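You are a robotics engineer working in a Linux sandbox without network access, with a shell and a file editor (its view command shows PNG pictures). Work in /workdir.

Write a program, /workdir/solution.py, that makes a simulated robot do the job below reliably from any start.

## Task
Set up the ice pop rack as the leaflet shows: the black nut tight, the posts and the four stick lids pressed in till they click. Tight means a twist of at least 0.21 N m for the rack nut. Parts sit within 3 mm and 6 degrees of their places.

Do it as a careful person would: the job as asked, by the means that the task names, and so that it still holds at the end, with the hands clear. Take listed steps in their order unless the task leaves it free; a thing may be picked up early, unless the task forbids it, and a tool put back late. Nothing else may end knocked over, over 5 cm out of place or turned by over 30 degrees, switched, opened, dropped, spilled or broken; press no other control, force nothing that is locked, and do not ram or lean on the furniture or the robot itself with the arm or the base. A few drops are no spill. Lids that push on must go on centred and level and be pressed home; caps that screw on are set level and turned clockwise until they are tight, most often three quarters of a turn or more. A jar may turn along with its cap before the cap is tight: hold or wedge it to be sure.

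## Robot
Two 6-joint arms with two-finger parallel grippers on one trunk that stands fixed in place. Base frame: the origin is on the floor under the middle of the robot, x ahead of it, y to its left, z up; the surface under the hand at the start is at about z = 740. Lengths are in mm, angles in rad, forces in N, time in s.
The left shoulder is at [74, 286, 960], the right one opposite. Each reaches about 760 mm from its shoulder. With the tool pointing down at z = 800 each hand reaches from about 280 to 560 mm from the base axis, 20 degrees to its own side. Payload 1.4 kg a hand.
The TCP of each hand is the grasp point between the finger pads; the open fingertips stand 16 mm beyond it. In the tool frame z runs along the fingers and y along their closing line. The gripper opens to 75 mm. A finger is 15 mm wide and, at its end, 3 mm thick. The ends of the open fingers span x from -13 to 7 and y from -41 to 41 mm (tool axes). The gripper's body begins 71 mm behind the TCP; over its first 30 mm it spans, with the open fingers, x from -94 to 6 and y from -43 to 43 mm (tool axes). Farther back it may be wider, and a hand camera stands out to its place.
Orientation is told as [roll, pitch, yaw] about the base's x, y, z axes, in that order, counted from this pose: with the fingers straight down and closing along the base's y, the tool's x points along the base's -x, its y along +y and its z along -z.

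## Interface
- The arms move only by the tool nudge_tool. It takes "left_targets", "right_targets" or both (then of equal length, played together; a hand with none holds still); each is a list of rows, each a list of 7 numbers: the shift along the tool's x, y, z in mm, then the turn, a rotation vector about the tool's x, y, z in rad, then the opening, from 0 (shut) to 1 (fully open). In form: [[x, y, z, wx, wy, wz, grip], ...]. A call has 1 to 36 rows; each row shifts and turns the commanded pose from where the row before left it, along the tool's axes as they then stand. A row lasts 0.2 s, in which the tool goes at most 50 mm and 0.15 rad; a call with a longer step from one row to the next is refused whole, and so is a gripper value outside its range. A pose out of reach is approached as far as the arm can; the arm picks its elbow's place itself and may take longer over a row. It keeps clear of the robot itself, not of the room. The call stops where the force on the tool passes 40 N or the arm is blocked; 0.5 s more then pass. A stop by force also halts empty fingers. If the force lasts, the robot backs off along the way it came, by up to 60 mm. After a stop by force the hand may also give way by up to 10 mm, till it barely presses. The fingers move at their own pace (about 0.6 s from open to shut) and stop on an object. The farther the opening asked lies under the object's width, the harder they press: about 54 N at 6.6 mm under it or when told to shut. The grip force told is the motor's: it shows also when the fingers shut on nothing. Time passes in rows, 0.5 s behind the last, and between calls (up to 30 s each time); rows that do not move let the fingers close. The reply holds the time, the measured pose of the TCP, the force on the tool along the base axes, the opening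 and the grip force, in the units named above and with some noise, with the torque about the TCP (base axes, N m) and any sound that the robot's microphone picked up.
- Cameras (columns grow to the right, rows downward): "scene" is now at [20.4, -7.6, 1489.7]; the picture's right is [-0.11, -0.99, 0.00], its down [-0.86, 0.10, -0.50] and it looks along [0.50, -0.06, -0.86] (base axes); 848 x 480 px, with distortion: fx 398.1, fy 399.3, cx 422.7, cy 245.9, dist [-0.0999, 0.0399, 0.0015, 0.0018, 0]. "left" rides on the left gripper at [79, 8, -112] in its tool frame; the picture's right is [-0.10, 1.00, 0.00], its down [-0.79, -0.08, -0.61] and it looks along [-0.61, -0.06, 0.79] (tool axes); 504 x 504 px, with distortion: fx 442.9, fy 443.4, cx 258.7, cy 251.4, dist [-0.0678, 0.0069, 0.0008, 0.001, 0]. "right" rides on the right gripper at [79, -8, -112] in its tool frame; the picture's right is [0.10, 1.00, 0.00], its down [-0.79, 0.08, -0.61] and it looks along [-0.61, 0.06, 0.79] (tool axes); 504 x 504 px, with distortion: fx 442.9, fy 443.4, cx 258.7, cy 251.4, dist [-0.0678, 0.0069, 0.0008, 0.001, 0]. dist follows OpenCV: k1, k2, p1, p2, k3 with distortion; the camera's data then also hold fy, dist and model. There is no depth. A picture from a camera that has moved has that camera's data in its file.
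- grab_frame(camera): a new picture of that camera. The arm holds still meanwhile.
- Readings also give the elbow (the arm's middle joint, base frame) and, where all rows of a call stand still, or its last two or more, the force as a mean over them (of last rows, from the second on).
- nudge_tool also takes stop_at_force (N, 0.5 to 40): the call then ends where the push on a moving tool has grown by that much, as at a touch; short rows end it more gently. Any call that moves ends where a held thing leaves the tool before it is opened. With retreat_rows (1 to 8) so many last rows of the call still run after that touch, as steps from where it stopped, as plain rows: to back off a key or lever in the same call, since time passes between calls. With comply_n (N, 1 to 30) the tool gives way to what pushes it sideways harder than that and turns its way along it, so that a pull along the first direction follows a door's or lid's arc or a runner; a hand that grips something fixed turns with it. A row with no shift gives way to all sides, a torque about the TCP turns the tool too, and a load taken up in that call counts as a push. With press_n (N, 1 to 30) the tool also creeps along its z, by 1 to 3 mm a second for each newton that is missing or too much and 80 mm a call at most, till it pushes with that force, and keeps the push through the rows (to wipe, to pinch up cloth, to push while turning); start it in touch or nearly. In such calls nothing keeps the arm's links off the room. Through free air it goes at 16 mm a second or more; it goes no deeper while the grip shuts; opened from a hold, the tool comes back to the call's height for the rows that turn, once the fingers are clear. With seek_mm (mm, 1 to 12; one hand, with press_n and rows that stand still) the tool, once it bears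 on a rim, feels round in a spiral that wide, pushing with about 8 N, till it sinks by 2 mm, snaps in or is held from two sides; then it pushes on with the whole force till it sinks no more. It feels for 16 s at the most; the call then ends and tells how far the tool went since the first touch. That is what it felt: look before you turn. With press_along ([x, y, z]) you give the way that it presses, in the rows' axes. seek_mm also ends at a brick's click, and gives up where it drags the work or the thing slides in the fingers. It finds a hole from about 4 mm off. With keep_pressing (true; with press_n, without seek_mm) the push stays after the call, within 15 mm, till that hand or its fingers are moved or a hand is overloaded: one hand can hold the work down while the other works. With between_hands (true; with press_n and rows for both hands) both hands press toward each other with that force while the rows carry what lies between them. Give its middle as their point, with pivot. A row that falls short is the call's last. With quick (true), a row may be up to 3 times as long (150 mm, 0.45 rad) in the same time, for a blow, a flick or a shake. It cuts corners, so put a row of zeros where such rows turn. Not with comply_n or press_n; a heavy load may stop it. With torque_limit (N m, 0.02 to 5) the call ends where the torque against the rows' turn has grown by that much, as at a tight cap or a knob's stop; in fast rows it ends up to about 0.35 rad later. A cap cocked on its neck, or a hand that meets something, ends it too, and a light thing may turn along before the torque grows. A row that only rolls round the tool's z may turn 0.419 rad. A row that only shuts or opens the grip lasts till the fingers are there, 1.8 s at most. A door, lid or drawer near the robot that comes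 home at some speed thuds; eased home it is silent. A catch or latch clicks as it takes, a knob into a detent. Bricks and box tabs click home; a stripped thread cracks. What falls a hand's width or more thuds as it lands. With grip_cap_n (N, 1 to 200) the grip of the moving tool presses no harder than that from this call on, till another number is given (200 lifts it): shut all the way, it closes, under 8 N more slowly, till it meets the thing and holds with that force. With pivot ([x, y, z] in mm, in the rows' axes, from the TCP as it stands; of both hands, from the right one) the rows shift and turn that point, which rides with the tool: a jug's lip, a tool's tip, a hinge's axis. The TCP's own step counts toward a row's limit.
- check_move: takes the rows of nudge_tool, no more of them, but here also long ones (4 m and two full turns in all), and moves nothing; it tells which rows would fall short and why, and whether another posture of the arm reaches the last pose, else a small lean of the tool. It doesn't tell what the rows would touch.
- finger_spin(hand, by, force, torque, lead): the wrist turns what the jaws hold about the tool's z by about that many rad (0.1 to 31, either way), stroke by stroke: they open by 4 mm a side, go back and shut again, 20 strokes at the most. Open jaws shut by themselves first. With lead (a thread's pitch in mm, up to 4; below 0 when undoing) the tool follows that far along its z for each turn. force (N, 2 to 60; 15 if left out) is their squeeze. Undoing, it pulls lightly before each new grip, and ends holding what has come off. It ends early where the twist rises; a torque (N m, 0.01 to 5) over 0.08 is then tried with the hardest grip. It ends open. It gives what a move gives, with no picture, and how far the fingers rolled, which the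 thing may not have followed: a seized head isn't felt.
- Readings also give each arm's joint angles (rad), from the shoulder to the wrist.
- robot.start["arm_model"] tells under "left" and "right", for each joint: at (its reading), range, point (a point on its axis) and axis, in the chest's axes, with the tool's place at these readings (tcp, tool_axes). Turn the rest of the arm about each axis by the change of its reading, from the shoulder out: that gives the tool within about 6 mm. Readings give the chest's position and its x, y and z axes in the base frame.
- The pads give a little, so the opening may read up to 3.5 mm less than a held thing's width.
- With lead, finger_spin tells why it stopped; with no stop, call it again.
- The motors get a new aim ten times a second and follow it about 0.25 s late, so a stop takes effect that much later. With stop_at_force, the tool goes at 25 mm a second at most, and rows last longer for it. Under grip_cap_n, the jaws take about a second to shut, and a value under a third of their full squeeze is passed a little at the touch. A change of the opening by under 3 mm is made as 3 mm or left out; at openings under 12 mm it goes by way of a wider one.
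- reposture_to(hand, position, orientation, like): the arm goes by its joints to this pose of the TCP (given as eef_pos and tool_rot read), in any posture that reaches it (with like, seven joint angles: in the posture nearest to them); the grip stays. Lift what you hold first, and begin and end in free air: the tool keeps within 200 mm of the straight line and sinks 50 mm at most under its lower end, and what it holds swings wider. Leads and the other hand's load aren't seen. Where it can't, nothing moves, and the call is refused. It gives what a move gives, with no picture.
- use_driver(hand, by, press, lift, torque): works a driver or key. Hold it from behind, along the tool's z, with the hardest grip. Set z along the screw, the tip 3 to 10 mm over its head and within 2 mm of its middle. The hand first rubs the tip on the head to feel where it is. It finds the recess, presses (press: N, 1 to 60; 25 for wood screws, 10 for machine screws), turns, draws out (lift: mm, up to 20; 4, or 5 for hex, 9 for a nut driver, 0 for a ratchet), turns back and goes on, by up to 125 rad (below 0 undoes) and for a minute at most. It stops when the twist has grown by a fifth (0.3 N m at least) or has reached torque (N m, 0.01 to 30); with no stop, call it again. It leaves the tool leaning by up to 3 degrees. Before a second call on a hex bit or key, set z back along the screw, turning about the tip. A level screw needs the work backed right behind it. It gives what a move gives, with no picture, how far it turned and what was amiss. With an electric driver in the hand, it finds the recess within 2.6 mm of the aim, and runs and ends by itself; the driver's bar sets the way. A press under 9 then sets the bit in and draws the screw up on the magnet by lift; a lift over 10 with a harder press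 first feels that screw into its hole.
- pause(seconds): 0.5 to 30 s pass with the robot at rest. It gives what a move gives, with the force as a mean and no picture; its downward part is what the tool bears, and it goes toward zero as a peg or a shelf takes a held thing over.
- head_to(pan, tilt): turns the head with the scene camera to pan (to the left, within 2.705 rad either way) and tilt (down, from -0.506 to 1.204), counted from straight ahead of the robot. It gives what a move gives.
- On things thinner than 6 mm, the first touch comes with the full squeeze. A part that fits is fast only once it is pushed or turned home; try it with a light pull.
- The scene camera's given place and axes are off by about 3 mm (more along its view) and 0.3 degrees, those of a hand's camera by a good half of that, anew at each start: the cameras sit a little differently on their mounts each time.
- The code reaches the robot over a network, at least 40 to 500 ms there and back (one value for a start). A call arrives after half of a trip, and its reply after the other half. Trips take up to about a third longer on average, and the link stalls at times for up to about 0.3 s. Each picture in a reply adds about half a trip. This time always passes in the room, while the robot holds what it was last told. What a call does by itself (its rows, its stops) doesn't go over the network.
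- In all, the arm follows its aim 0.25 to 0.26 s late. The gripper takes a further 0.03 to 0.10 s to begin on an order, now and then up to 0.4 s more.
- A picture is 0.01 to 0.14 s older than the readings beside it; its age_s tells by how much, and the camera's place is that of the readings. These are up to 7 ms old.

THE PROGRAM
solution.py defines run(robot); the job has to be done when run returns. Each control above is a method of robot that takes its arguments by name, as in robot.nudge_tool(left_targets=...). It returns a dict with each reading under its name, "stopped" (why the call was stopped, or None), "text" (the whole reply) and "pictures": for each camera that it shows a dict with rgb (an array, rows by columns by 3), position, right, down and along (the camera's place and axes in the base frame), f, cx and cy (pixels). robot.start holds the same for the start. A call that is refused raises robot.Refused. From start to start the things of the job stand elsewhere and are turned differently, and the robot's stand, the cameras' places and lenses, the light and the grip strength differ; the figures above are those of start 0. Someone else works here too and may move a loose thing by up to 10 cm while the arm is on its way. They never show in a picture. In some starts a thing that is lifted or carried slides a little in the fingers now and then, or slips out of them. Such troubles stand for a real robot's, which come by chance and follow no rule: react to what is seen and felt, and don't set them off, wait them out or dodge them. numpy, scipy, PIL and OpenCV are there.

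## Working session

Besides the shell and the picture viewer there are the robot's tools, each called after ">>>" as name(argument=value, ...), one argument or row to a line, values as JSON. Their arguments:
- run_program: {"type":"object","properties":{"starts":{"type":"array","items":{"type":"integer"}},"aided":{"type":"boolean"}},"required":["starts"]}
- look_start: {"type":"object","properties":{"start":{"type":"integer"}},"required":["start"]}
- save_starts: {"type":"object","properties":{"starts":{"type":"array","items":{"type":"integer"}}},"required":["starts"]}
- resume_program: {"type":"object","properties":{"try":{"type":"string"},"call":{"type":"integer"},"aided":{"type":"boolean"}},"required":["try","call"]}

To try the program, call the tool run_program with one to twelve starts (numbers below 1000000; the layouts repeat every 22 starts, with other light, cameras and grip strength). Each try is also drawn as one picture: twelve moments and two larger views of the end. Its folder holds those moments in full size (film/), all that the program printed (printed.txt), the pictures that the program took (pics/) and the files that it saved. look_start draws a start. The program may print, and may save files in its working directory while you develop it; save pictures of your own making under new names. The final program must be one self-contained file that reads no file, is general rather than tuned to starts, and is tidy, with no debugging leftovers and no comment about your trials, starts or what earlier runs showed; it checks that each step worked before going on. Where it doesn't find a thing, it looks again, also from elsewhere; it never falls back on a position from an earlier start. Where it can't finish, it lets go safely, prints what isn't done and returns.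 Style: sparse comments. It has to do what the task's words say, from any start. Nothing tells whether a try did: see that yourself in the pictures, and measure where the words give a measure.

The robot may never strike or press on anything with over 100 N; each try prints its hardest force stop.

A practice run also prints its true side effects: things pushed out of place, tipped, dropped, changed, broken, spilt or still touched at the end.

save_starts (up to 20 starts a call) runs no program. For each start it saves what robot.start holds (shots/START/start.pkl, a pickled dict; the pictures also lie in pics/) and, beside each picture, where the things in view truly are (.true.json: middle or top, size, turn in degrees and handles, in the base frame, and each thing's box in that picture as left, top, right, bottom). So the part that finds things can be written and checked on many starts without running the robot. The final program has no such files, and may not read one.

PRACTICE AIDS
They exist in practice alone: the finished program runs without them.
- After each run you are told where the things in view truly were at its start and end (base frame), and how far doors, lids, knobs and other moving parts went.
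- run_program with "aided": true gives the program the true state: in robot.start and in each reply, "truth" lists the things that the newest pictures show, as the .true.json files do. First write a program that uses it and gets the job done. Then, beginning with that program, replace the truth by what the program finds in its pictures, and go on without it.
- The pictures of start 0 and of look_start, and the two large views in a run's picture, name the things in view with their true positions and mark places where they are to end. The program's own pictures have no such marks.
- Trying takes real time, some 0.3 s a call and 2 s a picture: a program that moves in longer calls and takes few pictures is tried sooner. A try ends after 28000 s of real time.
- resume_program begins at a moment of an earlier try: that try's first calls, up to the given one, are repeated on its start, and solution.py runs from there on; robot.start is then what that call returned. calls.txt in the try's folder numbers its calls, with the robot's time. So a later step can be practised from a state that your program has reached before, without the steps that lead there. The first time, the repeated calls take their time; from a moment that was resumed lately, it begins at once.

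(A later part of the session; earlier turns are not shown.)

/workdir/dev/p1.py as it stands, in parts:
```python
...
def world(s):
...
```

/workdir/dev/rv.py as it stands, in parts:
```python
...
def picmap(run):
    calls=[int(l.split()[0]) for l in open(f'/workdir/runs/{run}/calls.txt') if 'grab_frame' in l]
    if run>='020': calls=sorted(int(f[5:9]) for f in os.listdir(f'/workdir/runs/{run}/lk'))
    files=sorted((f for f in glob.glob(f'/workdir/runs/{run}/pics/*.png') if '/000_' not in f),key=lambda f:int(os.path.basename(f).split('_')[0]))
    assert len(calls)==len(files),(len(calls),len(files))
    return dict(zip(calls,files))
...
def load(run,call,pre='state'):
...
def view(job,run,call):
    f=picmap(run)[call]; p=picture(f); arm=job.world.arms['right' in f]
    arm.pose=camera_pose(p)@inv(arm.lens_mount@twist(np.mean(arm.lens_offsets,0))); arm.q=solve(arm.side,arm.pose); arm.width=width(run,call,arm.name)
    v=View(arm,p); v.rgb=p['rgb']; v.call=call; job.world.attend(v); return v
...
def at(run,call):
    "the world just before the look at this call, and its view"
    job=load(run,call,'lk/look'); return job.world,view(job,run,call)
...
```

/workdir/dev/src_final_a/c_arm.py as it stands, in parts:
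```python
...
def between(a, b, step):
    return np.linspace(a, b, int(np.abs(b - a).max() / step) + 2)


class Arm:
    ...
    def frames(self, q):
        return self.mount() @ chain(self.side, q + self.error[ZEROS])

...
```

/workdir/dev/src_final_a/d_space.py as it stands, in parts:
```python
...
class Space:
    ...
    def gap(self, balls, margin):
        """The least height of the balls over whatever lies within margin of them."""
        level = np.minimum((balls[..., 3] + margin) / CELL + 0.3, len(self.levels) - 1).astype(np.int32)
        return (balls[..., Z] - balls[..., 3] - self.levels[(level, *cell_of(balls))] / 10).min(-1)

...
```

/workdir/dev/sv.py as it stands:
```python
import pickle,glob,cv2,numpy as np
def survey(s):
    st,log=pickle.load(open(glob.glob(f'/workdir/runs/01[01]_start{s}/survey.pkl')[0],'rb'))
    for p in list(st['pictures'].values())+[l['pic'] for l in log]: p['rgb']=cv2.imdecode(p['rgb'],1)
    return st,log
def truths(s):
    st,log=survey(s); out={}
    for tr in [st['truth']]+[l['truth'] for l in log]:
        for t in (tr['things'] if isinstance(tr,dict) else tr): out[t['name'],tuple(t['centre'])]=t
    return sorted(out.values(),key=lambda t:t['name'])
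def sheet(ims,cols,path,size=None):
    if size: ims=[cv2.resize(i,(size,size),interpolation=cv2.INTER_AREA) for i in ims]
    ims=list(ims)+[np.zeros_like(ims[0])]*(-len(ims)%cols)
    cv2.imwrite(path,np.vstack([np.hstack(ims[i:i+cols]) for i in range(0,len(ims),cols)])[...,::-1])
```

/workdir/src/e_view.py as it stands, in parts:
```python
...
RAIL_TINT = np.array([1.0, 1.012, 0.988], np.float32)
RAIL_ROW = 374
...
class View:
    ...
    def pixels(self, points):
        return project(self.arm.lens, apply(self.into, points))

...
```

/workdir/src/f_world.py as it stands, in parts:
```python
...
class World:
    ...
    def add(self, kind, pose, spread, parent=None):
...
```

```bash
cd /workdir/dev; cat h.py | head -40; cat > /tmp/r113.py <<'EOF'
import sys; sys.path.insert(0,'/workdir/dev')
from rv import *
run='027_start113'
st=load(run,26)
w,v=at(run,39); w.scenery=st.world.scenery
arm=v.arm; arm.opening=0
q0=arm.q.copy()
w2,v2=at(run,41); q1=v2.arm.q.copy()
print(q0,q1)
space=w.space()
hand=arm.hand(0.13)
route=space.route(arm,q1,hand,w.rng)
print(route)
for a,b in zip([q0,*route],route):
    for q in between(a,b,0.06):
        balls=arm.balls(q,hand)
        print(np.round(q,2), arm.frames(q)[6][:3,3].round(), 'gap0 %.0f gap14 %.0f'%(space.gap(balls,0),space.gap(balls,14)), 'low %.0f'%(balls[:,2]-balls[:,3]).min())
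    print()
EOF
python /tmp/r113.py
```

```text
"offline harness"
import sys,time; sys.path.insert(0,'/workdir/dev')
import glob
exec('\n'.join(open(f).read() for f in sorted(glob.glob('/workdir/src/[a-z]_*.py'))))
from sv import *
np.set_printoptions(suppress=True,linewidth=170,precision=2)
class Fake:
    def __init__(s,st): s.start=st
def draw(view,im,shape,pose,others=(),col=(255,0,0),k=1):
    o,_=view.outline(shape,pose,others,500)
    for p in view.pixels(apply(pose,o.points)): cv2.circle(im,tuple(np.int32(((p+.5)*k-.5)*8)),5,col,-1,cv2.LINE_AA,3)
NAMES={'mold plate':'plate','round pop mold':'round mold','flat pop mold':'flat mold','rack post':'post','rack nut':'nut','round stick lid':'round lid','flat stick lid':'flat lid','rack base':'base'}
[1.11 1.19 0.65 1.12 1.66 1.08] [-0.38  0.7   1.57  0.68  1.45 -0.91]
[array([1.11, 0.92, 0.85, 1.07, 1.64, 1.08]), array([-0.38,  0.4 ,  1.51,  0.79,  1.51, -0.91]), array([-0.38,  0.7 ,  1.57,  0.68,  1.45, -0.91])]
[1.11 1.19 0.65 1.12 1.66 1.08] [ 283. -175.  805.] gap0 28 gap14 28 low 768
[1.11 1.14 0.69 1.11 1.66 1.08] [ 282. -176.  822.] gap0 45 gap14 45 low 785
[1.11 1.08 0.73 1.1  1.65 1.08] [ 281. -176.  839.] gap0 61 gap14 61 low 801
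[1.11 1.03 0.77 1.09 1.65 1.08] [ 280. -176.  856.] gap0 78 gap14 78 low 818
[1.11 0.97 0.81 1.08 1.64 1.08] [ 278. -175.  872.] gap0 94 gap14 94 low 834
[1.11 0.92 0.85 1.07 1.64 1.08] [ 276. -173.  889.] gap0 110 gap14 110 low 850

[1.11 0.92 0.85 1.07 1.64 1.08] [ 276. -173.  889.] gap0 110 gap14 110 low 850
[1.07 0.9  0.87 1.06 1.64 1.03] [ 295. -160.  891.] gap0 112 gap14 112 low 852
[1.02 0.89 0.89 1.05 1.63 0.97] [ 314. -146.  893.] gap0 113 gap14 110 low 853
[0.98 0.87 0.91 1.04 1.63 0.91] [ 332. -131.  895.] gap0 112 gap14 31 low 855
[0.94 0.86 0.93 1.04 1.63 0.85] [ 350. -116.  897.] gap0 114 gap14 32 low 856
[0.89 0.84 0.95 1.03 1.62 0.79] [ 366. -100.  899.] gap0 108 gap14 90 low 858
[0.85 0.83 0.97 1.02 1.62 0.73] [382. -83. 901.] gap0 110 gap14 20 low 859
[0.8  0.81 0.99 1.01 1.61 0.67] [397. -66. 903.] gap0 50 gap14 24 low 861
[0.76 0.8  1.   1.   1.61 0.62] [412. -48. 905.] gap0 20 gap14 16 low 862
[0.72 0.78 1.02 0.99 1.61 0.56] [425. -29. 907.] gap0 115 gap14 17 low 863
[0.67 0.77 1.04 0.99 1.6  0.5 ] [438. -10. 909.] gap0 117 gap14 114 low 865
[0.63 0.75 1.06 0.98 1.6  0.44] [449.   9. 911.] gap0 116 gap14 116 low 866
[0.58 0.74 1.08 0.97 1.59 0.38] [460.  29. 912.] gap0 118 gap14 118 low 867
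[0.54 0.72 1.1  0.96 1.59 0.32] [470.  50. 914.] gap0 120 gap14 120 low 868
[0.5  0.71 1.12 0.95 1.59 0.26] [479.  71. 916.] gap0 122 gap14 110 low 869
[0.45 0.69 1.14 0.95 1.58 0.21] [487.  92. 917.] gap0 124 gap14 116 low 871
[0.41 0.67 1.16 0.94 1.58 0.15] [494. 113. 919.] gap0 132 gap14 50 low 872
[0.36 0.66 1.18 0.93 1.58 0.09] [501. 134. 921.] gap0 45 gap14 45 low 873
[0.32 0.64 1.2  0.92 1.57 0.03] [506. 156. 922.] gap0 46 gap14 46 low 874
[ 0.28  0.63  1.22  0.91  1.57 -0.03] [510. 178. 924.] gap0 135 gap14 47 low 875
[ 0.23  0.61  1.24  0.91  1.56 -0.09] [513. 200. 925.] gap0 136 gap14 129 low 877
[ 0.19  0.6   1.26  0.9   1.56 -0.15] [516. 221. 927.] gap0 115 gap14 108 low 878
[ 0.14  0.58  1.28  0.89  1.56 -0.21] [517. 243. 928.] gap0 109 gap14 109 low 879
[ 0.1   0.57  1.3   0.88  1.55 -0.26] [517. 265. 929.] gap0 111 gap14 111 low 880
[ 0.06  0.55  1.31  0.87  1.55 -0.32] [517. 286. 931.] gap0 134 gap14 112 low 881
[ 0.01  0.54  1.33  0.86  1.54 -0.38] [515. 308. 932.] gap0 113 gap14 113 low 883
[-0.03  0.52  1.35  0.86  1.54 -0.44] [513. 329. 933.] gap0 56 gap14 48 low 884
[-0.08  0.51  1.37  0.85  1.54 -0.5 ] [510. 350. 935.] gap0 50 gap14 50 low 885
[-0.12  0.49  1.39  0.84  1.53 -0.56] [506. 371. 936.] gap0 56 gap14 51 low 887
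[-0.16  0.48  1.41  0.83  1.53 -0.62] [501. 391. 937.] gap0 64 gap14 64 low 888
[-0.21  0.46  1.43  0.82  1.53 -0.67] [495. 411. 938.] gap0 124 gap14 73 low 890
[-0.25  0.45  1.45  0.82  1.52 -0.73] [488. 430. 940.] gap0 148 gap14 125 low 891
[-0.3   0.43  1.47  0.81  1.52 -0.79] [481. 449. 941.] gap0 153 gap14 149 low 893
[-0.34  0.42  1.49  0.8   1.51 -0.85] [472. 468. 942.] gap0 154 gap14 154 low 894
[-0.38  0.4   1.51  0.79  1.51 -0.91] [463. 486. 943.] gap0 156 gap14 156 low 896

[-0.38  0.4   1.51  0.79  1.51 -0.91] [463. 486. 943.] gap0 156 gap14 156 low 896
[-0.38  0.45  1.52  0.77  1.5  -0.91] [464. 485. 920.] gap0 134 gap14 134 low 874
[-0.38  0.5   1.53  0.75  1.49 -0.91] [464. 483. 897.] gap0 112 gap14 112 low 852
[-0.38  0.55  1.54  0.74  1.48 -0.91] [463. 480. 874.] gap0 90 gap14 90 low 830
[-0.38  0.6   1.55  0.72  1.47 -0.91] [461. 477. 851.] gap0 68 gap14 68 low 808
[-0.38  0.65  1.56  0.7   1.46 -0.91] [457. 474. 828.] gap0 47 gap14 47 low 787
[-0.38  0.7   1.57  0.68  1.45 -0.91] [452. 470. 806.] gap0 26 gap14 26 low 766
```

```bash
cd /workdir; grep -n "found\|W.lose\|identified" runs/027_start114/log.txt | cut -c1-150 | head -50; grep -h -B2 "stopped on its way" runs/027_*/log.txt | cut -c1-330
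```

```text
29: 26  49.4  found base[469.2  54.2 792.9] l0
30: 26  49.4  found mold board[416.4 334.  754.8] l0
31: 26  49.4  found lid board[ 469.2 -263.1  773.1] l0
32: 26  49.4  found plate[603.6  52.5 756.5] l0
33: 26  49.4  found plate rest[603.6  52.5 747. ] l0
34: 26  49.4  found nut[348.1 156.1 751. ] l0
35: 26  49.4  found flat mold[326.9  -3.8 784.5] l0
36: 26  49.4  found flat mold[537.4 316.4 790.5] l0
37: 26  49.4  found round lid[ 609.2 -260.4  762.9] l109
38: 26  49.4  found round lid[ 315.1 -107.3  758.6] l110
39: 26  49.4  found flat lid[567.6  -6.  761.6] l98
40: 26  49.4  found post[336.5 331.6 793.4] l0
41: 26  49.4  found post[334.9 381.5 793.4] l0
70: 48 124.5      W.lose flat lid[ 422.1 -226.1  805. ] l0
114: 89 221.6      identified round mold[424.1 507.4 780. ] l0 [ -0.  -0. 100.]
120: 93 235.9      identified flat lid[ 423.7 -226.3  805.5] l0 [ -0.1  -0.1 100. ]
132:103 262.4      identified flat lid[644.8 -61.3 757.7] l107 [ 82.8 -47.7 -29.5]
218:173 368.3        W.lose flat lid[644.8 -62.6 759. ] l107
239:188 390.8      identified flat lid[662.1 -55.8 759. ] l106 [ 63.5 -72.  -28. ]
388:330 670.2      W.lose flat lid[662.1 -55.7 759. ] l106
394:332 676.1      W.lose flat lid[ 424.1 -225.5  805.2] l0
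399:336 681.8      W.lose round mold[422.5 504.8 782.8] l0
467:400 854.2      identified flat lid[ 424.2 -225.7  805.4] l0 [  0.   -0.1 100. ]
471:403 868.6      W.lose flat lid[ 424.2 -225.7  805.4] l0
480:410 888.7      identified flat lid[ 424.8 -224.7  805.6] l0 [ -0.  -0. 100.]
481:410 888.7    !! SETBACK a round mold was not found
483:410 888.7    !! SETBACK a round mold was not found
485:410 888.7    !! SETBACK a round mold was not found
490:413 904.2      W.lose flat lid[ 424.8 -224.7  805.6] l0
515:436 944.0      identified round mold[421.1 503.1 785.3] l0 [ -0.1  -0.  100. ]
516:436 944.0      identified flat mold[327.7  -3.5 783.7] l0 [ -0.    0.1 100. ]
517:436 944.0      identified flat mold[536.7 316.  789.5] l0 [  0.1  -0.1 100. ]
518:436 944.0      identified round lid[ 317.  -107.6  760.4] l110 [ 50.5  79.3 -34. ]
519:436 944.0      identified round lid[ 609.6 -259.5  764.7] l109 [-74.2  58.4 -33. ]
520:436 944.0  found base[467.9  53.1 797.3] l0
521:436 944.0  found mold board[415.7 332.9 755. ] l0
522:436 944.0  found lid board[ 471.4 -263.4  773.1] l0
523:436 944.0  found plate rest[603.6  51.9 746.9] l0
524:436 944.0  found round mold[421.4 502.6 785.4] l0
525:436 944.0  found flat mold[327.7  -3.8 783.7] l0
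526:436 944.0  found flat mold[536.6 315.8 789.5] l0
527:436 944.0  found round lid[ 316.8 -107.7  760.4] l110
528:436 944.0  found round lid[ 609.6 -259.5  764.7] l109
558:457 1003.7    !! SETBACK a round mold was not found
560:457 1003.7    !! SETBACK a round mold was not found
562:457 1003.7    !! SETBACK a round mold was not found
590:482 1052.4      identified flat mold[535.7 314.8 791.4] l0 [ -0.1   0.  100. ]
591:482 1052.4      identified flat mold[328.2  -3.3 782.6] l0 [ -0.1   0.2 100. ]
592:482 1052.4      identified round lid[ 317.1 -107.8  762.2] l110 [ 50.5  78.9 -34.9]
593:482 1052.4      identified round lid[ 609.5 -259.7  762.9] l110 [-73.   58.8 -34.9]
264 555.6    J.put round mold[662.8 158.2 806.9] l3 left w40 pitch50 skew0 cost0.4 base[ 422.1 -203.   765. ] l0 True
265 560.0      - l 23 at [ 524.6 -109.7  950.6] lag [0. 0. 0.] [0. 0. 0.] F [-1.1  1.4 -0.9] Tz -0.01 w 0.0 held [ 520.2 -108.   861.2] heard: thud stopped in row 15 (left hand): the held thing left the tool; the commanded pose is now the measured one
265 560.0      !! SETBACK the left arm was stopped on its way
--
641 1262.8    J.put flat lid[ 259.9 -353.   782.3] l106 right w10 pitch100 skew0 cost13.9 table[ 291.6 -206.4  758.4] l107 False
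642 1266.0      - r 9 at [ 290.4 -196.2  791.9] lag [0. 0. 0.] [0. 0. 0.] F [ 0.9 -0.1  0.9] Tz 0.02 w 0.0 held [ 289.5 -216.3  779.7]  stopped in row 9 (right hand): the held thing left the tool; the commanded pose is now the measured one
642 1266.0      !! SETBACK the right arm was stopped on its way
--
296 691.8    J.put round mold[512.4 387.2 815.9] l1 left w40 pitch20 skew0 cost0.1 base[469.4  55.2 764.9] l0 True
297 695.7      - l 15 at [479.9 151.4 976.9] lag [0. 0. 0.] [0. 0. 0.] F [1.3 0.1 0.4] Tz 0.02 w 0.0 held [481.8 152.8 885.9] heard: thud stopped in row 8 (left hand): the held thing left the tool; the commanded pose is now the measured one
297 695.7      !! SETBACK the left arm was stopped on its way
--
352 711.1    J.put round lid[ 513.5 -557.6  788. ] l109 right w14 pitch80 skew0 cost5.7 base[416.5 -49.4 839.8] l0 False
353 714.5      - r 28 at [ 484.9 -555.4  925.3] lag [0. 0. 0.] [0. 0. 0.] F [ 0.5 -0.1 -1.1] Tz -0.01 w 0.0 held [ 498.1 -528.   920.7] heard: thud stopped in row 8 (right hand): the held thing left the tool; the commanded pose is now the measured one
353 714.5      !! SETBACK the right arm was stopped on its way
--
518 984.6    J.put flat lid[ 339.5 -261.8  783.4] l106 right w10 pitch120 skew0 cost12.4 table[ 382.6 -555.9  758.4] l107 False
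519 988.5      - r 18 at [ 418.  -518.5  867.3] lag [0. 0. 0.] [0. 0. 0.] F [ 0.5 -0.1  1.2] Tz 0.00 w 0.0 held [ 431.1 -501.3  851.9]  stopped in row 11 (right hand): the held thing left the tool; the commanded pose is now the measured one
519 988.5      !! SETBACK the right arm was stopped on its way
--
293 845.3    J.put post[ 383.1 -139.   773.6] l86 right w18 pitch60 skew0 cost8.4 base[449.1 -39.  752.6] l0 False
294 848.2      - r 21 at [ 398.2 -146.3  789.1] lag [0. 0. 0.] [0. 0. 0.] F [-1.2 -0.6  0. ] Tz -0.02 w 0.0 held [411.4 -85.5 764.8]  stopped in row 4 (right hand): the held thing left the tool; the commanded pose is now the measured one
294 848.2      !! SETBACK the right arm was stopped on its way
--
452 1117.6    J.put post[408.  583.7 769. ] l90 left w18 pitch60 skew0 cost6.4 base[436.7 244.3 752.6] l0 False
453 1122.0      - l 33 at [431.5 432.9 837.1] lag [0. 0. 0.] [0. 0. 0.] F [ 0.7  0.9 -0.7] Tz 0.02 w 0.0 held [432.1 370.6 809.5]  stopped in row 13 (left hand): the held thing left the tool; the commanded pose is now the measured one
453 1122.0      !! SETBACK the left arm was stopped on its way
```

```bash
cd /workdir; cat src/e_view.py
```

```text
# ---------------------------------------------------------------- pictures

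RAIL_TINT = np.array([1.0, 1.012, 0.988], np.float32)
RAIL_ROW = 374
# Range of hue, and least saturation in shade and in glare.
HUES = {"table": (196, 230, 0.14, 0.08), "teal": (160, 196, 0.33, 0.12), "pink": (305, 360, 0.15, 0.1),
        "orange": (8, 42, 0.35, 0.15), "yellow": (42, 72, 0.35, 0.15)}

# score judges a fit mostly by the contour; rank counts all edges alike and tells fits of one thing apart.
# share is the part of the outline that is in view, and area the pixels within it.
Fit = namedtuple("Fit", "pose information score rank share area", defaults=(np.zeros((6, 6)), 0.0, 0.0, 0.0, 0))
Blob = namedtuple("Blob", "view centre point merit free")


def project(lens, points):
    k1, k2, p1, p2 = lens["dist"][:4]
    depth = np.maximum(points[..., Z], 1)
    x, y = np.clip(points[..., X] / depth, -1.5, 1.5), np.clip(points[..., Y] / depth, -1.5, 1.5)
    r = x * x + y * y
    gain = 1 + r * (k1 + k2 * r)
    return np.stack([lens["f"] * (x * gain + 2 * p1 * x * y + p2 * (r + 2 * x * x)) + lens["cx"],
                     lens["fy"] * (y * gain + p1 * (r + 2 * y * y) + 2 * p2 * x * y) + lens["cy"]], -1)


def lookup(image, uv):
    h, w = image.shape[:2]
    return image[np.clip(uv[..., 1] + 0.5, 0, h - 1).astype(int), np.clip(uv[..., 0] + 0.5, 0, w - 1).astype(int)]


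def resample(image, uv):
    return cv2.remap(image, np.float32(uv), None, cv2.INTER_LINEAR)


def blur(image, sigma):
    return cv2.GaussianBlur(np.float32(image), (0, 0), sigma)


def grow(mask, pixels):
    kernel = cv2.getStructuringElement(cv2.MORPH_ELLIPSE, (2 * abs(pixels) + 1,) * 2)
    return (cv2.dilate if pixels > 0 else cv2.erode)(np.uint8(mask), kernel, borderValue=0) > 0


def fill(size, hulls):
    mask = np.zeros(size, np.uint8)
    for hull in np.int32(hulls * 8):
        cv2.fillConvexPoly(mask, cv2.convexHull(hull), 1, shift=3)
    return mask > 0


def clear_pixels(arm, width, border):
    """Where the gripper does not block its own camera."""
    fingers = np.array([[(x, s * (width / 2 + y), z) for z, back, t in FINGER for x in (8, back) for y in (0, t)]
                        for s in BOTH])
    clear = ~fill(arm.lens["rgb"].shape[:2], project(arm.lens, apply(inv(arm.eye()), fingers)))
    clear[RAIL_ROW:] = False
    return grow(clear, -border)


def nudged(shape, pose, v):
    """The pose shifted and turned by v about the shape's middle, along the axes that it is given in."""
    return about(apply(pose, shape.middle), twist(v)) @ pose


def offset(shape, a, b):
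    """The nudge that leads from a to b."""
    return np.r_[apply(b, shape.middle) - apply(a, shape.middle), untwist(b @ inv(a))[3:]]


class View:
    """A picture of a hand camera: its colours, its edges, and the fitting of shapes to them."""

    def __init__(self, arm, picture):
        self.arm, self.q = arm, arm.q
        self.used = {}
        self.clear = clear_pixels(arm, arm.width, 6)
        rgb = np.float32(picture["rgb"]) / 255
        rail = rgb[RAIL_ROW + 66:, 150:400].mean((0, 1))
        rgb = blur(np.minimum(rgb * RAIL_TINT * rail.mean() / rail, 1), 0.7)
        hue, saturation, value = cv2.split(cv2.cvtColor(rgb, cv2.COLOR_RGB2HSV))
        hue += (hue < 90) * np.interp(value, (0.55, 0.75), (11, 0))  # shade makes yellow look orange
        self.tints = {name: (hue > low) & (hue <= high) & (saturation > np.interp(value, (0.6, 0.9), least))
                      for name, (low, high, *least) in HUES.items()}
        self.tints["grey"] = ~np.any(list(self.tints.values()), 0)
        self.tints["solid"] = ~self.tints["table"]
        self.tints["teal"] &= value > 0.15  # the floor of a mold is nearly black
        lit = self.tints["table"] & self.clear
        sums = [cv2.blur(np.float32(lit * a), (81, 81)) for a in (value, 1)]
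        shade = value * (sums[1] + 0.03) / (sums[0] + 0.03 * np.median(value[self.clear]))
        self.tints["black"] = saturation < np.interp(shade, (0.45, 0.6, 0.85, 0.87), (0.45, 0.25, 0.15, 0))
        lab = cv2.cvtColor(rgb, cv2.COLOR_RGB2Lab)
        self.lightness = blur(lab[..., 0], 0.7)
        gx, gy = (cv2.Scharr(lab, -1, dx, 1 - dx, scale=1 / 32) for dx in (1, 0))
        doubled = np.dstack([(gx * gx - gy * gy).sum(-1), 2 * (gx * gy).sum(-1)])
        self.edges = doubled / np.sqrt(norm(doubled, axis=-1, keepdims=True) + 1e-6)
        self.refresh()

    def refresh(self):
        self.camera = self.arm.tool(self.q) @ self.arm.eye()
        self.eye, self.into = self.camera[:3, 3], inv(self.camera)

    def pixels(self, points):
        return project(self.arm.lens, apply(self.into, points))

    def ray(self, uv):
        lens = self.arm.lens
        matrix = np.array([[lens["f"], 0, lens["cx"]], [0, lens["fy"], lens["cy"]], [0, 0, 1]])
        flat = cv2.undistortPoints(np.float64([[uv]]), matrix, np.float64(lens["dist"]))
        return self.camera[:3, :3] @ np.r_[flat.ravel(), 1]

    def silhouette(self, shape, pose):
        return fill(self.clear.shape, self.pixels(apply(pose, shape.hulls)))

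    def outline(self, shape, pose, others, count):
        """The visible part of the outline in the shape's frame, and its share of the whole."""
        eye = apply(inv(pose), self.eye)
        step = 14 * min(shape.radius / norm(eye - shape.middle), 0.35) / count
        outline = shape.outline(eye, max(2.5 / self.arm.lens["f"], step))
        own = ~shape.hides(outline.points, eye)
        points = apply(pose, outline.points)
        seen = own & lookup(self.clear, self.pixels(points))
        for other, at in others:
            seen[seen] = ~other.hides(apply(inv(at), points[seen]), apply(inv(at), self.eye))
        return Outline(*[a[seen] for a in outline]), outline.weights[seen].sum() / (outline.weights[own].sum() + 1e-6)

    def trace(self, shape, pose, outline):
        """Pixels of the outline, its outward normals, and how a nudge moves it along them."""
        points = apply(pose, outline.points)
        uv = self.pixels(points)
        slopes = (self.pixels(points[:, None] + 0.01 * np.eye(3)) - uv[:, None]) / 0.01
        normals = unit(np.einsum("nk,nkj->nj", outline.tangents @ pose[:3, :3].T, slopes))[:, ::-1] * [1, -1]
        normals *= np.sign(((uv - self.pixels(apply(pose, outline.middles))) * normals).sum(-1, keepdims=True))
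        rates = np.einsum("nkj,nj->nk", slopes, normals)
        return uv, normals, np.c_[rates, np.cross(points - apply(pose, shape.middle), rates)]

    def nearest_edges(self, uv, normals, tint, reach):
        """How far along each normal the likeliest edge lies, and how good it is."""
        steps = np.arange(-int(reach) - 2, int(reach) + 3, 0.7)
        lines = uv[:, None] + steps[:, None] * normals[:, None]
        doubled = np.c_[normals[:, 0] ** 2 - normals[:, 1] ** 2, 2 * normals.prod(1)]
        strength = np.maximum(np.einsum("nsk,nk->ns", resample(self.edges, lines), doubled), 0)
        before, peak, after = strength[:, :-2], strength[:, 1:-1], strength[:, 2:]
        quality = (peak >= before) * (peak > after) * peak**2 / (peak**2 + 2) * lookup(self.clear, lines[:, 1:-1])
        inside = lines[:, 1:-1] - 1.7 * normals[:, None]
        sheen = np.interp(self.camera[Z, Z], (-0.8, -0.55), (0, 0.8))  # seen at a slant, any top may glare grey
        quality *= np.clip(lookup(self.tints[tint], inside) + sheen * lookup(self.tints["grey"], inside), 0.3, 1)
        best = np.arange(len(uv)), (quality * peak**0.3 * np.exp(-(steps[1:-1] / reach) ** 2)).argmax(1)
        fine = 0.35 * (after - before)[best] / np.maximum((2 * peak - before - after)[best], 1e-6)
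        return steps[1:-1][best[1]] + np.clip(fine, -0.4, 0.4), quality[best]

    def refine(self, shape, tint, pose, expected, covariance, others, reach):
        """Fits the shape's outline to the edges, starting at pose. A seventh unknown swells the outline."""
        roughness = shape.roughness * self.arm.lens["f"] / norm(apply(pose, shape.middle) - self.eye)
        prior = np.linalg.inv(block_diag(covariance, 0.1 + 0.15 * roughness**2))
        reaches = np.r_[np.geomspace(max(reach, 2.5), 2.5, 2 + int(reach**0.7)), 2]
        for k, reach in enumerate(reaches):
            if k % 3 == 0 or k == len(reaches) - 1:
                outline, share = self.outline(shape, pose, others, 260)
            if len(outline.points) < 12:
                return Fit(pose)
            uv, normals, rates = self.trace(shape, pose, outline)
            errors, quality = self.nearest_edges(uv, normals, tint, reach)
            rates, lag = np.c_[rates, np.ones(len(uv))], np.r_[offset(shape, expected, pose), 0]
            scale, step = np.hypot(0.25 * reach, roughness), np.zeros(7)
            for _ in range(4):
                weights = outline.weights * quality / (1 + ((errors - rates @ step) / scale) ** 2)
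                weights *= min(1, 60 / len(weights)) / scale**2
                information = rates.T @ (weights[:, None] * rates)
                step = np.linalg.solve(information + prior, rates.T @ (weights * errors) - prior @ lag)
            pose = nudged(shape, pose, step[:6])
        information = (information - np.outer(information[6], information[6]) / (information + prior)[6, 6])[:6, :6]
        hits = quality * np.exp(-((errors - rates @ step) / (2.2 * scale)) ** 2)
        silhouette = self.silhouette(shape, pose)
        inner = lookup(silhouette, uv + 2.5 * normals) & ~outline.holes
        score = np.average(hits, weights=np.where(inner, 0.3 * outline.weights, 1))
        if shape is SHAPES["post"]:
            score = max(score, (score + self.grain(pose)) / 2)
        spilt = lookup(self.tints[tint], uv + 3.5 * normals) & ~inner & ~outline.holes & (tint in HUES)
        rank = np.average(hits * (1 - spilt), weights=np.maximum(outline.weights, 1))
        return Fit(pose, information, score, rank, share, (silhouette & self.clear).sum())

    def grain(self, pose):
        """How strongly the picture is streaked along a post, as bare steel is."""
        across = unit(np.cross(pose[:3, Z], pose[:3, 3] - self.eye))
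        uv = self.pixels(apply(pose, np.outer(np.linspace(14, 75, 16), [0, 0, 1]))[:, None]
                         + np.outer(np.linspace(-8, 8, 12), across))
        du, dv = unit(uv[-1, 6] - uv[0, 6])
        edges = resample(self.edges, uv)[lookup(self.clear, uv)]
        strength = norm(edges, axis=1)
        return (edges @ [dv * dv - du * du, -2 * du * dv] * strength / (strength**2 + 0.5)).sum() / (len(edges) + 10)

    def candidates(self, shape, tint, expected, covariance, outline, spread, rng):
        """A few poses, drawn from a wide prior and bred over ever sharper edges, that suit the picture."""
        _, normals, rates = self.trace(shape, expected, outline)
        doubled = np.c_[normals[:, 0] ** 2 - normals[:, 1] ** 2, 2 * normals.prod(1)] * outline.weights[:, None]
        field = self.edges / (norm(self.edges, axis=-1, keepdims=True) + 3) * self.clear[..., None]
        root, inside = np.linalg.cholesky(covariance), self.tints[tint] & self.clear
        draws, width = np.zeros((1, 6)), 1.2
        for sigma in np.geomspace(max(spread / 5, 2), 1.5, 3):
            draws = np.vstack([draws, draws[rng.integers(len(draws), size=700)] + width * rng.normal(size=(700, 6))])
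            at = self.pixels(apply(nudged(shape, expected, draws @ root.T), outline.points))
            match = (lookup(blur(field, sigma) * (1 + sigma), at) * doubled).sum(-1)
            match = np.minimum(match, 1) * (0.4 + lookup(blur(inside, sigma), at - 1.5 * sigma * normals))
            draws = draws[np.argsort(0.002 * (draws**2).sum(1) - match.mean(1))[:24]]
            width = min(1.3 * sigma / spread, 0.5)
        picks = []
        for v in draws @ root.T:
            if all(np.abs(rates @ (v - other)).mean() > 2.5 for other in picks):
                picks.append(v)
        return nudged(shape, expected, np.array(picks[:3]))

    def locate(self, shape, tint, expected, covariance, others, rng):
        """The best fit near the expected pose."""
        outline, share = self.outline(shape, expected, others, 110)
        if len(outline.points) < 8:
            return Fit(expected)
        rates = self.trace(shape, expected, outline)[2]
        spread = np.sqrt(np.einsum("ni,ij,nj->n", rates, covariance, rates).mean())
        fits = [self.refine(shape, tint, expected, expected, covariance, others, min(2 + 2 * spread, 12))]
        if spread > 2 and fits[0].score < 0.8:
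            fits += [self.refine(shape, tint, pose, expected, covariance, others, 4)
                     for pose in self.candidates(shape, tint, expected, covariance, outline, spread, rng)]
        return max(fits, key=lambda fit: fit.rank * min(1, fit.share / share + 0.2))

    def from_above(self, cells, height):
        """The pixels that show cells at a height, and which of them are seen well."""
        points = np.dstack([cells, np.full(cells.shape[:2], height)])
        uv, rays = self.pixels(points), points - self.eye
        return uv, lookup(self.clear, uv) & (rays[..., Z] < -0.45 * norm(rays, axis=-1))

    def ground(self):
        """The table seen from above: 1 where something covers it, -1 where it is bare, else 0."""
        uv, seen = self.from_above(CELLS[::2, ::2], TABLE + BOARD)
        return np.float32((1.0 * lookup(self.tints["grey"], uv) - lookup(self.tints["table"], uv)) * seen)

    def grain_map(self, mask, height):
        """The directions of the edges as seen from above, with their angles doubled."""
        uv, seen = self.from_above(CELLS, height)
        gx, gy = np.gradient(resample(self.lightness, uv))
        grain = np.dstack([gy * gy - gx * gx, -2 * gx * gy])
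        return grain * (seen & lookup(mask, uv))[..., None] / (norm(grain, axis=-1, keepdims=True) + 5), seen

    def along_ray(self, pose, heights):
        """The pose, moved along the line of sight to these heights."""
        ray = pose[:3, 3] - self.eye
        return shift(*np.outer(ray / ray[Z], heights - pose[Z, 3])) @ pose

    def lying(self, streak, floor):
        """Poses of a post that would show as a streak along x: low or high, and either way round."""
        heights, ends = lattice([9, 13, 20], BOTH)
        return self.along_ray(streak, floor + heights) @ spin(Y, ends * np.pi / 2) @ shift(*-SHAPES["post"].middle)

    def on_end(self, shoulder, floor):
        """The pose of an upright post that would show its shoulder there."""
        return self.along_ray(shoulder, np.array([floor + 78])) @ shift(z=-78)

    def blobs(self, kind, mask):
        """Patches of mask of about the size of a part."""
        mask = np.uint8(grow(grow(mask & self.clear, -1), 1))
        _, labels, stats, centres = cv2.connectedComponentsWithStats(mask)
        girth, blocked = np.ptp(SHAPES[kind].corners, axis=0), ~grow(self.clear, -3)
        for k in np.nonzero(stats[1:, cv2.CC_STAT_AREA] > 70)[0] + 1:
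            ray = self.ray(centres[k])
            depth = (TABLE + 25 - self.eye[Z]) / min(ray[Z], -1e-3)
            area = stats[k, cv2.CC_STAT_AREA] * (depth / self.arm.lens["f"]) ** 2
            if ray[Z] < -0.5 * norm(ray) and 0.35 * girth[X] * girth[Y] < area < 2.8 * girth[Y] * girth[Z]:
                cut = (blocked & (labels == k)).sum() / np.sqrt(stats[k, cv2.CC_STAT_AREA])
                yield Blob(self, centres[k], self.eye + ray * depth, 200 / depth - cut, self.lies_free(labels == k))

    def around(self, mask):
        return grow(mask, 14) & ~grow(mask, 4) & self.clear

    def lies_free(self, mask):
        """Whether a patch shows mostly against the bare table, as a picture on the leaflet does not."""
        around = self.around(mask)
        return (around & self.tints["table"]).sum() > 0.5 * around.sum()

    def guesses(self, kind, centre, mask, seen, tumbled, floor):
        """The poses of a part on a floor whose silhouettes cover the mask best, near a pixel."""
        shape, ray, poses = SHAPES[kind], self.ray(centre), attitudes(kind, tumbled).copy()
        middles = apply(poses, shape.middle)
        depths = np.maximum((floor + middles[:, Z:] - self.eye[Z]) / ray[Z], 80)
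        poses[:, :3, 3] += self.eye + depths * ray - middles
        hulls = self.pixels(apply(poses, shape.corners)).reshape(len(poses), -1, 2 * RING, 2) - centre
        zoom = 40 / np.abs(hulls).max()
        warp = np.c_[zoom * np.eye(2), 76 - zoom * centre]
        evidence = cv2.warpAffine(np.float32((2.0 * grow(mask, 1) - 1) * seen), warp, (153, 153))
        matches = []
        for pose, hull, depth in zip(poses, hulls, depths):
            inside = fill((89, 89), zoom * hull + 44)
            template = np.float32(1.4 * inside - 0.4 * grow(inside, 4))
            _, match, _, at = cv2.minMaxLoc(cv2.matchTemplate(evidence, template, cv2.TM_CCORR))
            matches.append(match / np.abs(template).sum())
            pose[:3, 3] += depth * (self.ray(centre + (np.array(at) - 32) / zoom) - ray)
        order = np.argsort(matches)[::-1]
        by_rest = order[np.unique(poses[order, Z, :3].round(2), axis=0, return_index=True)[1]]
        return [poses[k] for k in order if matches[k] > max(0.35, 0.72 * max(matches)) and k in (*order[:3], *by_rest)]


def peaks(matches, turns, cells):
    """The best places in maps of a match, one map for each turn: (match, pose), best first."""
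    best, which = np.max(matches, 0), np.argmax(matches, 0)
    tops = np.argwhere((best == cv2.dilate(best, np.ones((15, 15)))) & (best > 0.15))
    found = [(best[i, j], shift(*cells[i, j]) @ spin(Z, turns[which[i, j]])) for i, j in tops]
    return sorted(found, key=lambda item: -item[0])


def traces(grain, points, tangents, every, count=45):
    """Where a pattern of edges, in count headings, matches a grain map best, on a grid of every so many cells."""
    grain, turns, matches = blur(grain, 0.5 * every)[::every, ::every], np.arange(count) * np.pi / count, []
    half = int(norm(points, axis=1).max() / (every * CELL)) + 1
    for turn in turns:
        template = np.zeros((2, 2 * half + 1, 2 * half + 1))
        angles = 2 * (np.arctan2(tangents[:, Y], tangents[:, X]) + turn)
        i, j = np.int32(apply(spin(Z, turn), points)[:, :2].T / (every * CELL) + half + 0.5)
        np.add.at(template, (slice(None), i, j), np.array([np.cos(angles), np.sin(angles)]) / len(points))
        matches.append(sum(cv2.filter2D(grain[..., k], -1, template[k]) for k in (0, 1)))
    return peaks(matches, turns, CELLS[::every, ::every])


def footprints(kind, ground):
    """Where the outline of a flat thing matches the ground map best: (match, pose)."""
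    a, b = SHAPES[kind].blocks[0].section[:2]
    cells = np.mgrid[-44:45, -44:45].transpose(1, 2, 0) * 2 * CELL
    turns = np.arange(0, np.pi, rad(4)) - np.pi
    matches = []
    for turn in turns:
        beyond = (np.abs(cells @ spin(Z, turn)[:2, :2]) - (a, b)).max(-1)
        inside, around = beyond < 0, (beyond > 0) & (beyond < 22)
        matches.append(cv2.filter2D(ground, -1, np.float32(inside / inside.sum() - around / around.sum()) / 2,
                                    borderType=cv2.BORDER_CONSTANT))
    raised = shift(z=TABLE + (REST if kind == "plate" else 0))
    return [(match, raised @ pose) for match, pose in peaks(matches, turns, CELLS[::2, ::2])[:3] if match > 0.3]
```

View /workdir/runs/027_start114/film.png

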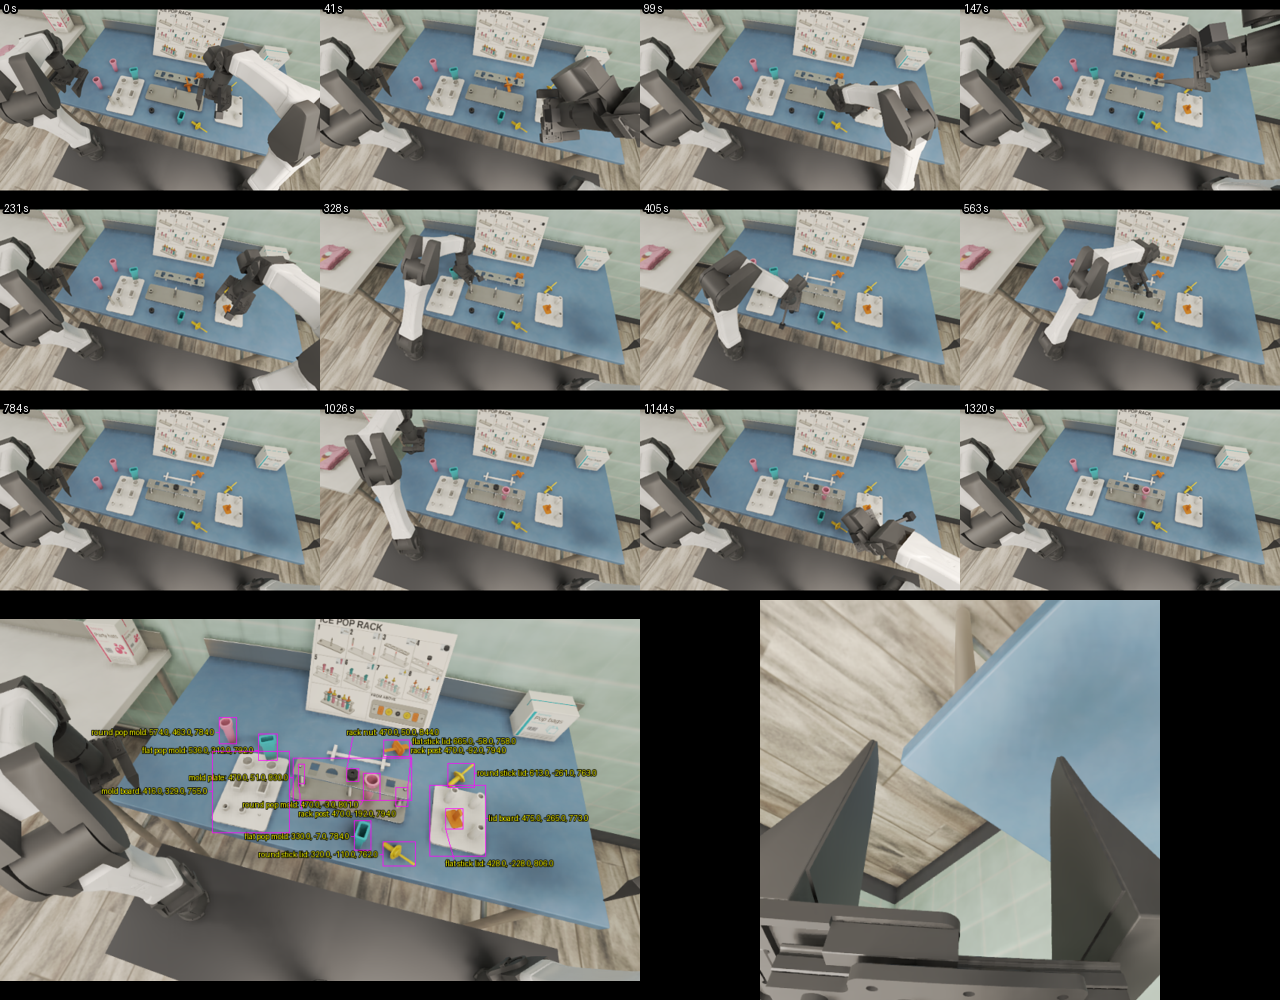

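```bash
cd /workdir/dev; cat > /tmp/r114.py <<'EOF'
import sys; sys.path.insert(0,'/workdir/dev')
from rv import *
run='027_start114'
job=load(run,26); ims=[]
for c in sorted(picmap(run))[:12]:
    v=view(job,run,c)
    for p in ([574,467,790],[422,503,790]):
        uv=v.pixels(np.array(p,float))
        if 0<uv[0]<504 and 0<uv[1]<374:
            u,w_=np.int32(uv); 
            rgb=np.float32(v.rgb)/255; rail=rgb[RAIL_ROW+66:,150:400].mean((0,1))
            hsv=cv2.cvtColor(np.minimum(rgb*RAIL_TINT*rail.mean()/rail,1),cv2.COLOR_RGB2HSV)
            print(c,v.arm.name,uv,'rail',rail*255,np.median(hsv[w_-4:w_+4,u-4:u+4].reshape(-1,3),0), 'tablehue',np.median(hsv[v.tints['table']],0))
    im=v.rgb.copy(); m=v.rgb.copy(); m[v.tints['pink']]=(255,0,0); m[v.tints['orange']]=(0,255,0)
    if v.arm.name=='left': ims+= [im,m]
sheet(ims[:8],4,'/tmp/m.png')
EOF
python /tmp/r114.py
```

```text
5 left [154.72  98.16] rail [106.76 107.65 100.19] [324.98   0.21   0.98] tablehue [205.33   0.29   0.97]
5 left [ 40.47 170.92] rail [106.76 107.65 100.19] [324.46   0.19   0.98] tablehue [205.33   0.29   0.97]
7 left [392.33 177.08] rail [ 99.56 100.08  92.22] [306.67   0.15   0.98] tablehue [206.01   0.3    0.98]
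7 left [235.13 186.29] rail [ 99.56 100.08  92.22] [344.15   0.44   0.34] tablehue [206.01   0.3    0.98]
9 left [320.89 334.63] rail [140.48 140.05 131.22] [324.76   0.21   0.98] tablehue [204.11   0.31   0.94]
9 left [432.38 363.37] rail [140.48 140.05 131.22] [159.37   0.08   0.41] tablehue [204.11   0.31   0.94]
18 right [430.74 292.04] rail [83.26 81.43 78.41] [45.96  0.06  0.31] tablehue [204.12   0.3    0.62]
18 right [437.96 193.81] rail [83.26 81.43 78.41] [332.32   0.25   0.67] tablehue [204.12   0.3    0.62]
20 right [ 57.74 246.98] rail [78.12 77.94 73.82] [330.79   0.24   0.8 ] tablehue [207.02   0.28   0.74]
20 right [120.86 302.11] rail [78.12 77.94 73.82] [40.18  0.05  0.24] tablehue [207.02   0.28   0.74]
```

View /tmp/m.png

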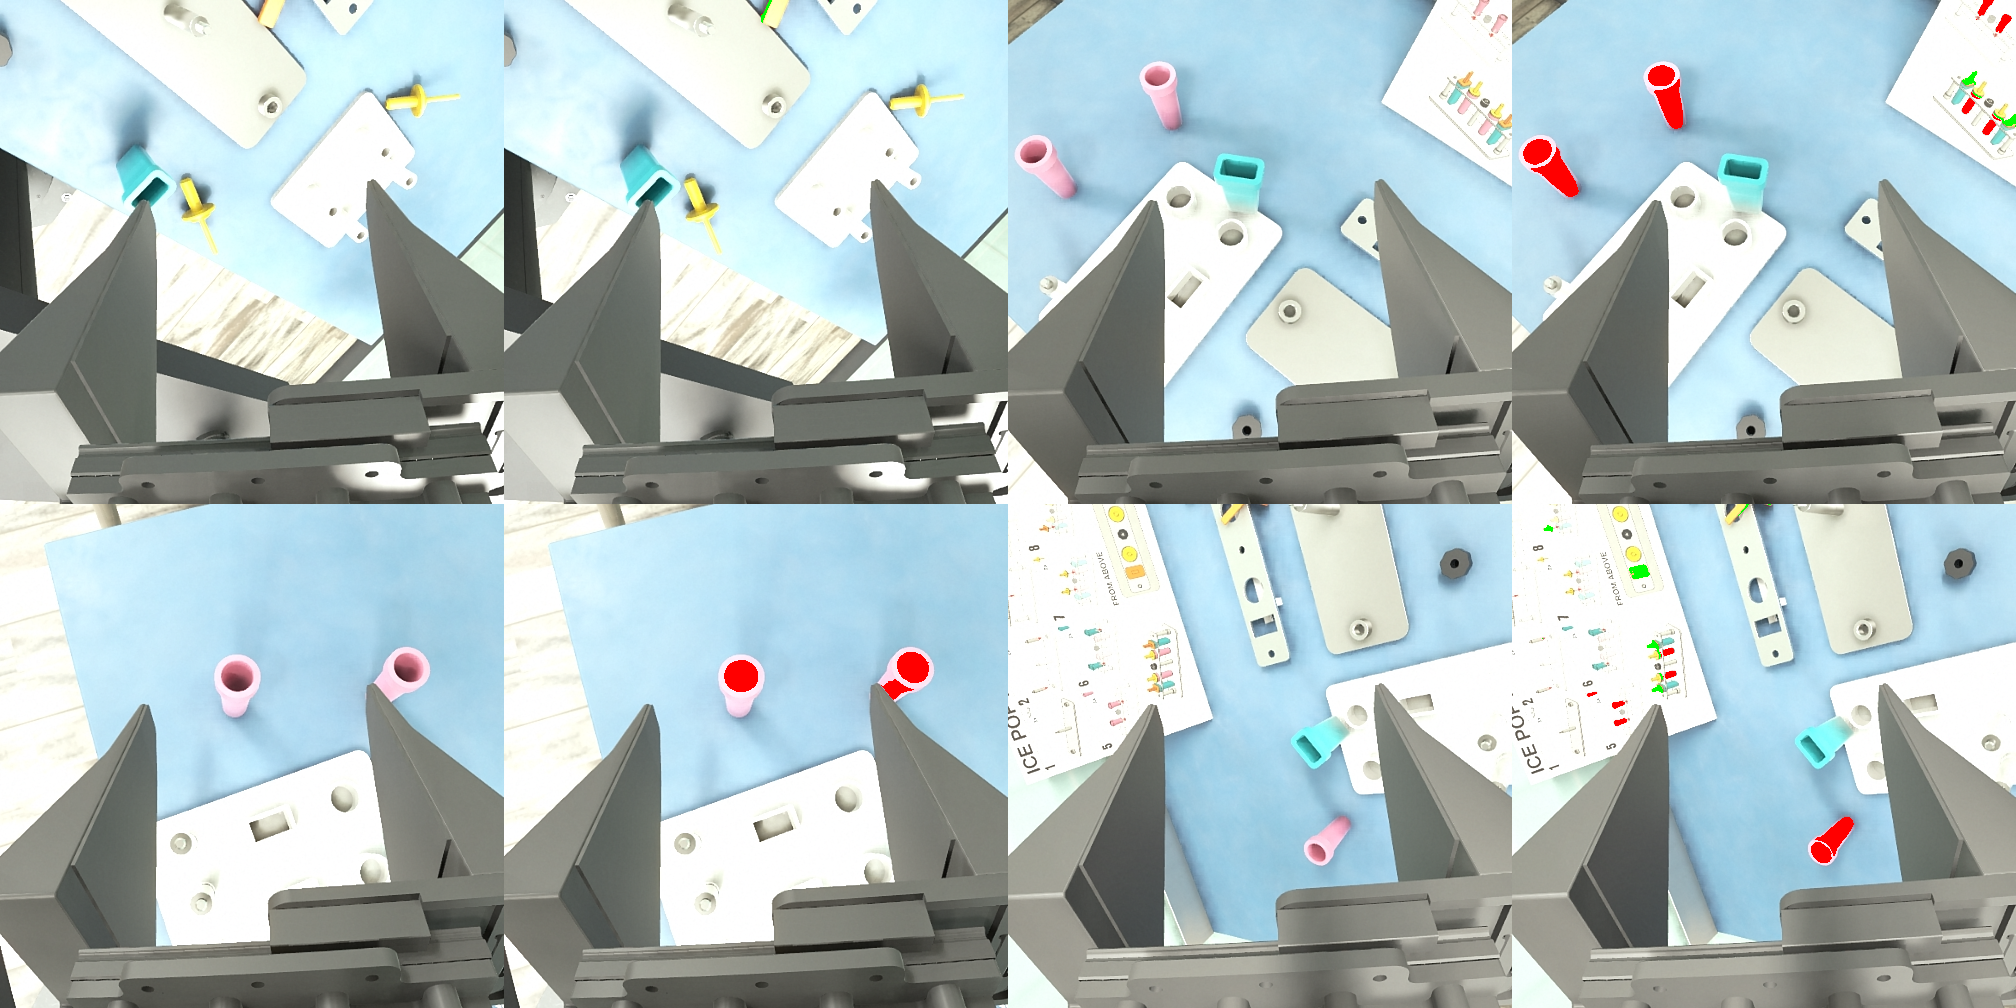

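```bash
cd /workdir/dev; cat > /tmp/expo.py <<'EOF'
import glob,cv2,numpy as np,os
rows=[]
for r in sorted(glob.glob('/workdir/runs/0[12]*_start*')):
    fs=sorted(glob.glob(r+'/pics/*_left.png'))[1:6],sorted(glob.glob(r+'/pics/*_right.png'))[1:6]
    for n,f in zip('LR',fs):
        vs=[]
        for p in f:
            im=cv2.imread(p)[:374]; h=cv2.cvtColor(np.float32(im)/255,cv2.COLOR_BGR2HSV); m=(h[...,0]>185)&(h[...,0]<230)&(h[...,1]>0.1)
            if m.sum()>5000: vs.append(np.median(im[m],0)[::-1])
        if vs: rows.append((np.median(vs,0)[1],os.path.basename(r),n,np.median(vs,0)))
rows.sort(key=lambda r:r[0])
seen=set(); out=[]
for r in rows:
    k=(r[1].split('_')[1],r[2])
    if k not in seen: seen.add(k); out.append(r)
print(len(out))
for r in out[:6]+out[len(out)//2:len(out)//2+1]+out[-12:]: print(r)
EOF
python /tmp/expo.py
```

```text
144
(np.float64(92.0), '019_start34', 'L', array([ 68.,  92., 111.]))
(np.float64(104.0), '021_start57', 'L', array([ 75., 104., 124.]))
(np.float64(110.5), '015_start1', 'R', array([ 86.5, 110.5, 125. ]))
(np.float64(120.0), '027_start112', 'L', array([ 90., 120., 146.]))
(np.float64(120.0), '027_start113', 'R', array([ 95., 120., 140.]))
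(np.float64(122.0), '011_start18', 'L', array([ 92., 122., 142.]))
(np.float64(154.0), '010_start7', 'L', array([119., 154., 172.]))
(np.float64(176.0), '016_start11', 'R', array([146., 176., 187.]))
(np.float64(177.0), '019_start27', 'L', array([145., 177., 192.]))
(np.float64(179.0), '017_start15', 'R', array([152., 179., 191.]))
(np.float64(179.0), '019_start27', 'R', array([148., 179., 192.]))
(np.float64(179.0), '021_start31', 'R', array([143., 179., 201.]))
(np.float64(180.0), '021_start44', 'R', array([144., 180., 205.]))
(np.float64(182.0), '019_start22', 'R', array([147., 182., 203.]))
(np.float64(183.0), '026_start21', 'R', array([147., 183., 205.]))
(np.float64(184.0), '011_start15', 'L', array([151., 184., 205.]))
(np.float64(184.0), '020_start28', 'R', array([158., 184., 196.]))
(np.float64(186.0), '021_start49', 'R', array([162., 186., 193.]))
(np.float64(220.0), '027_start114', 'L', array([178., 220., 240.]))
```

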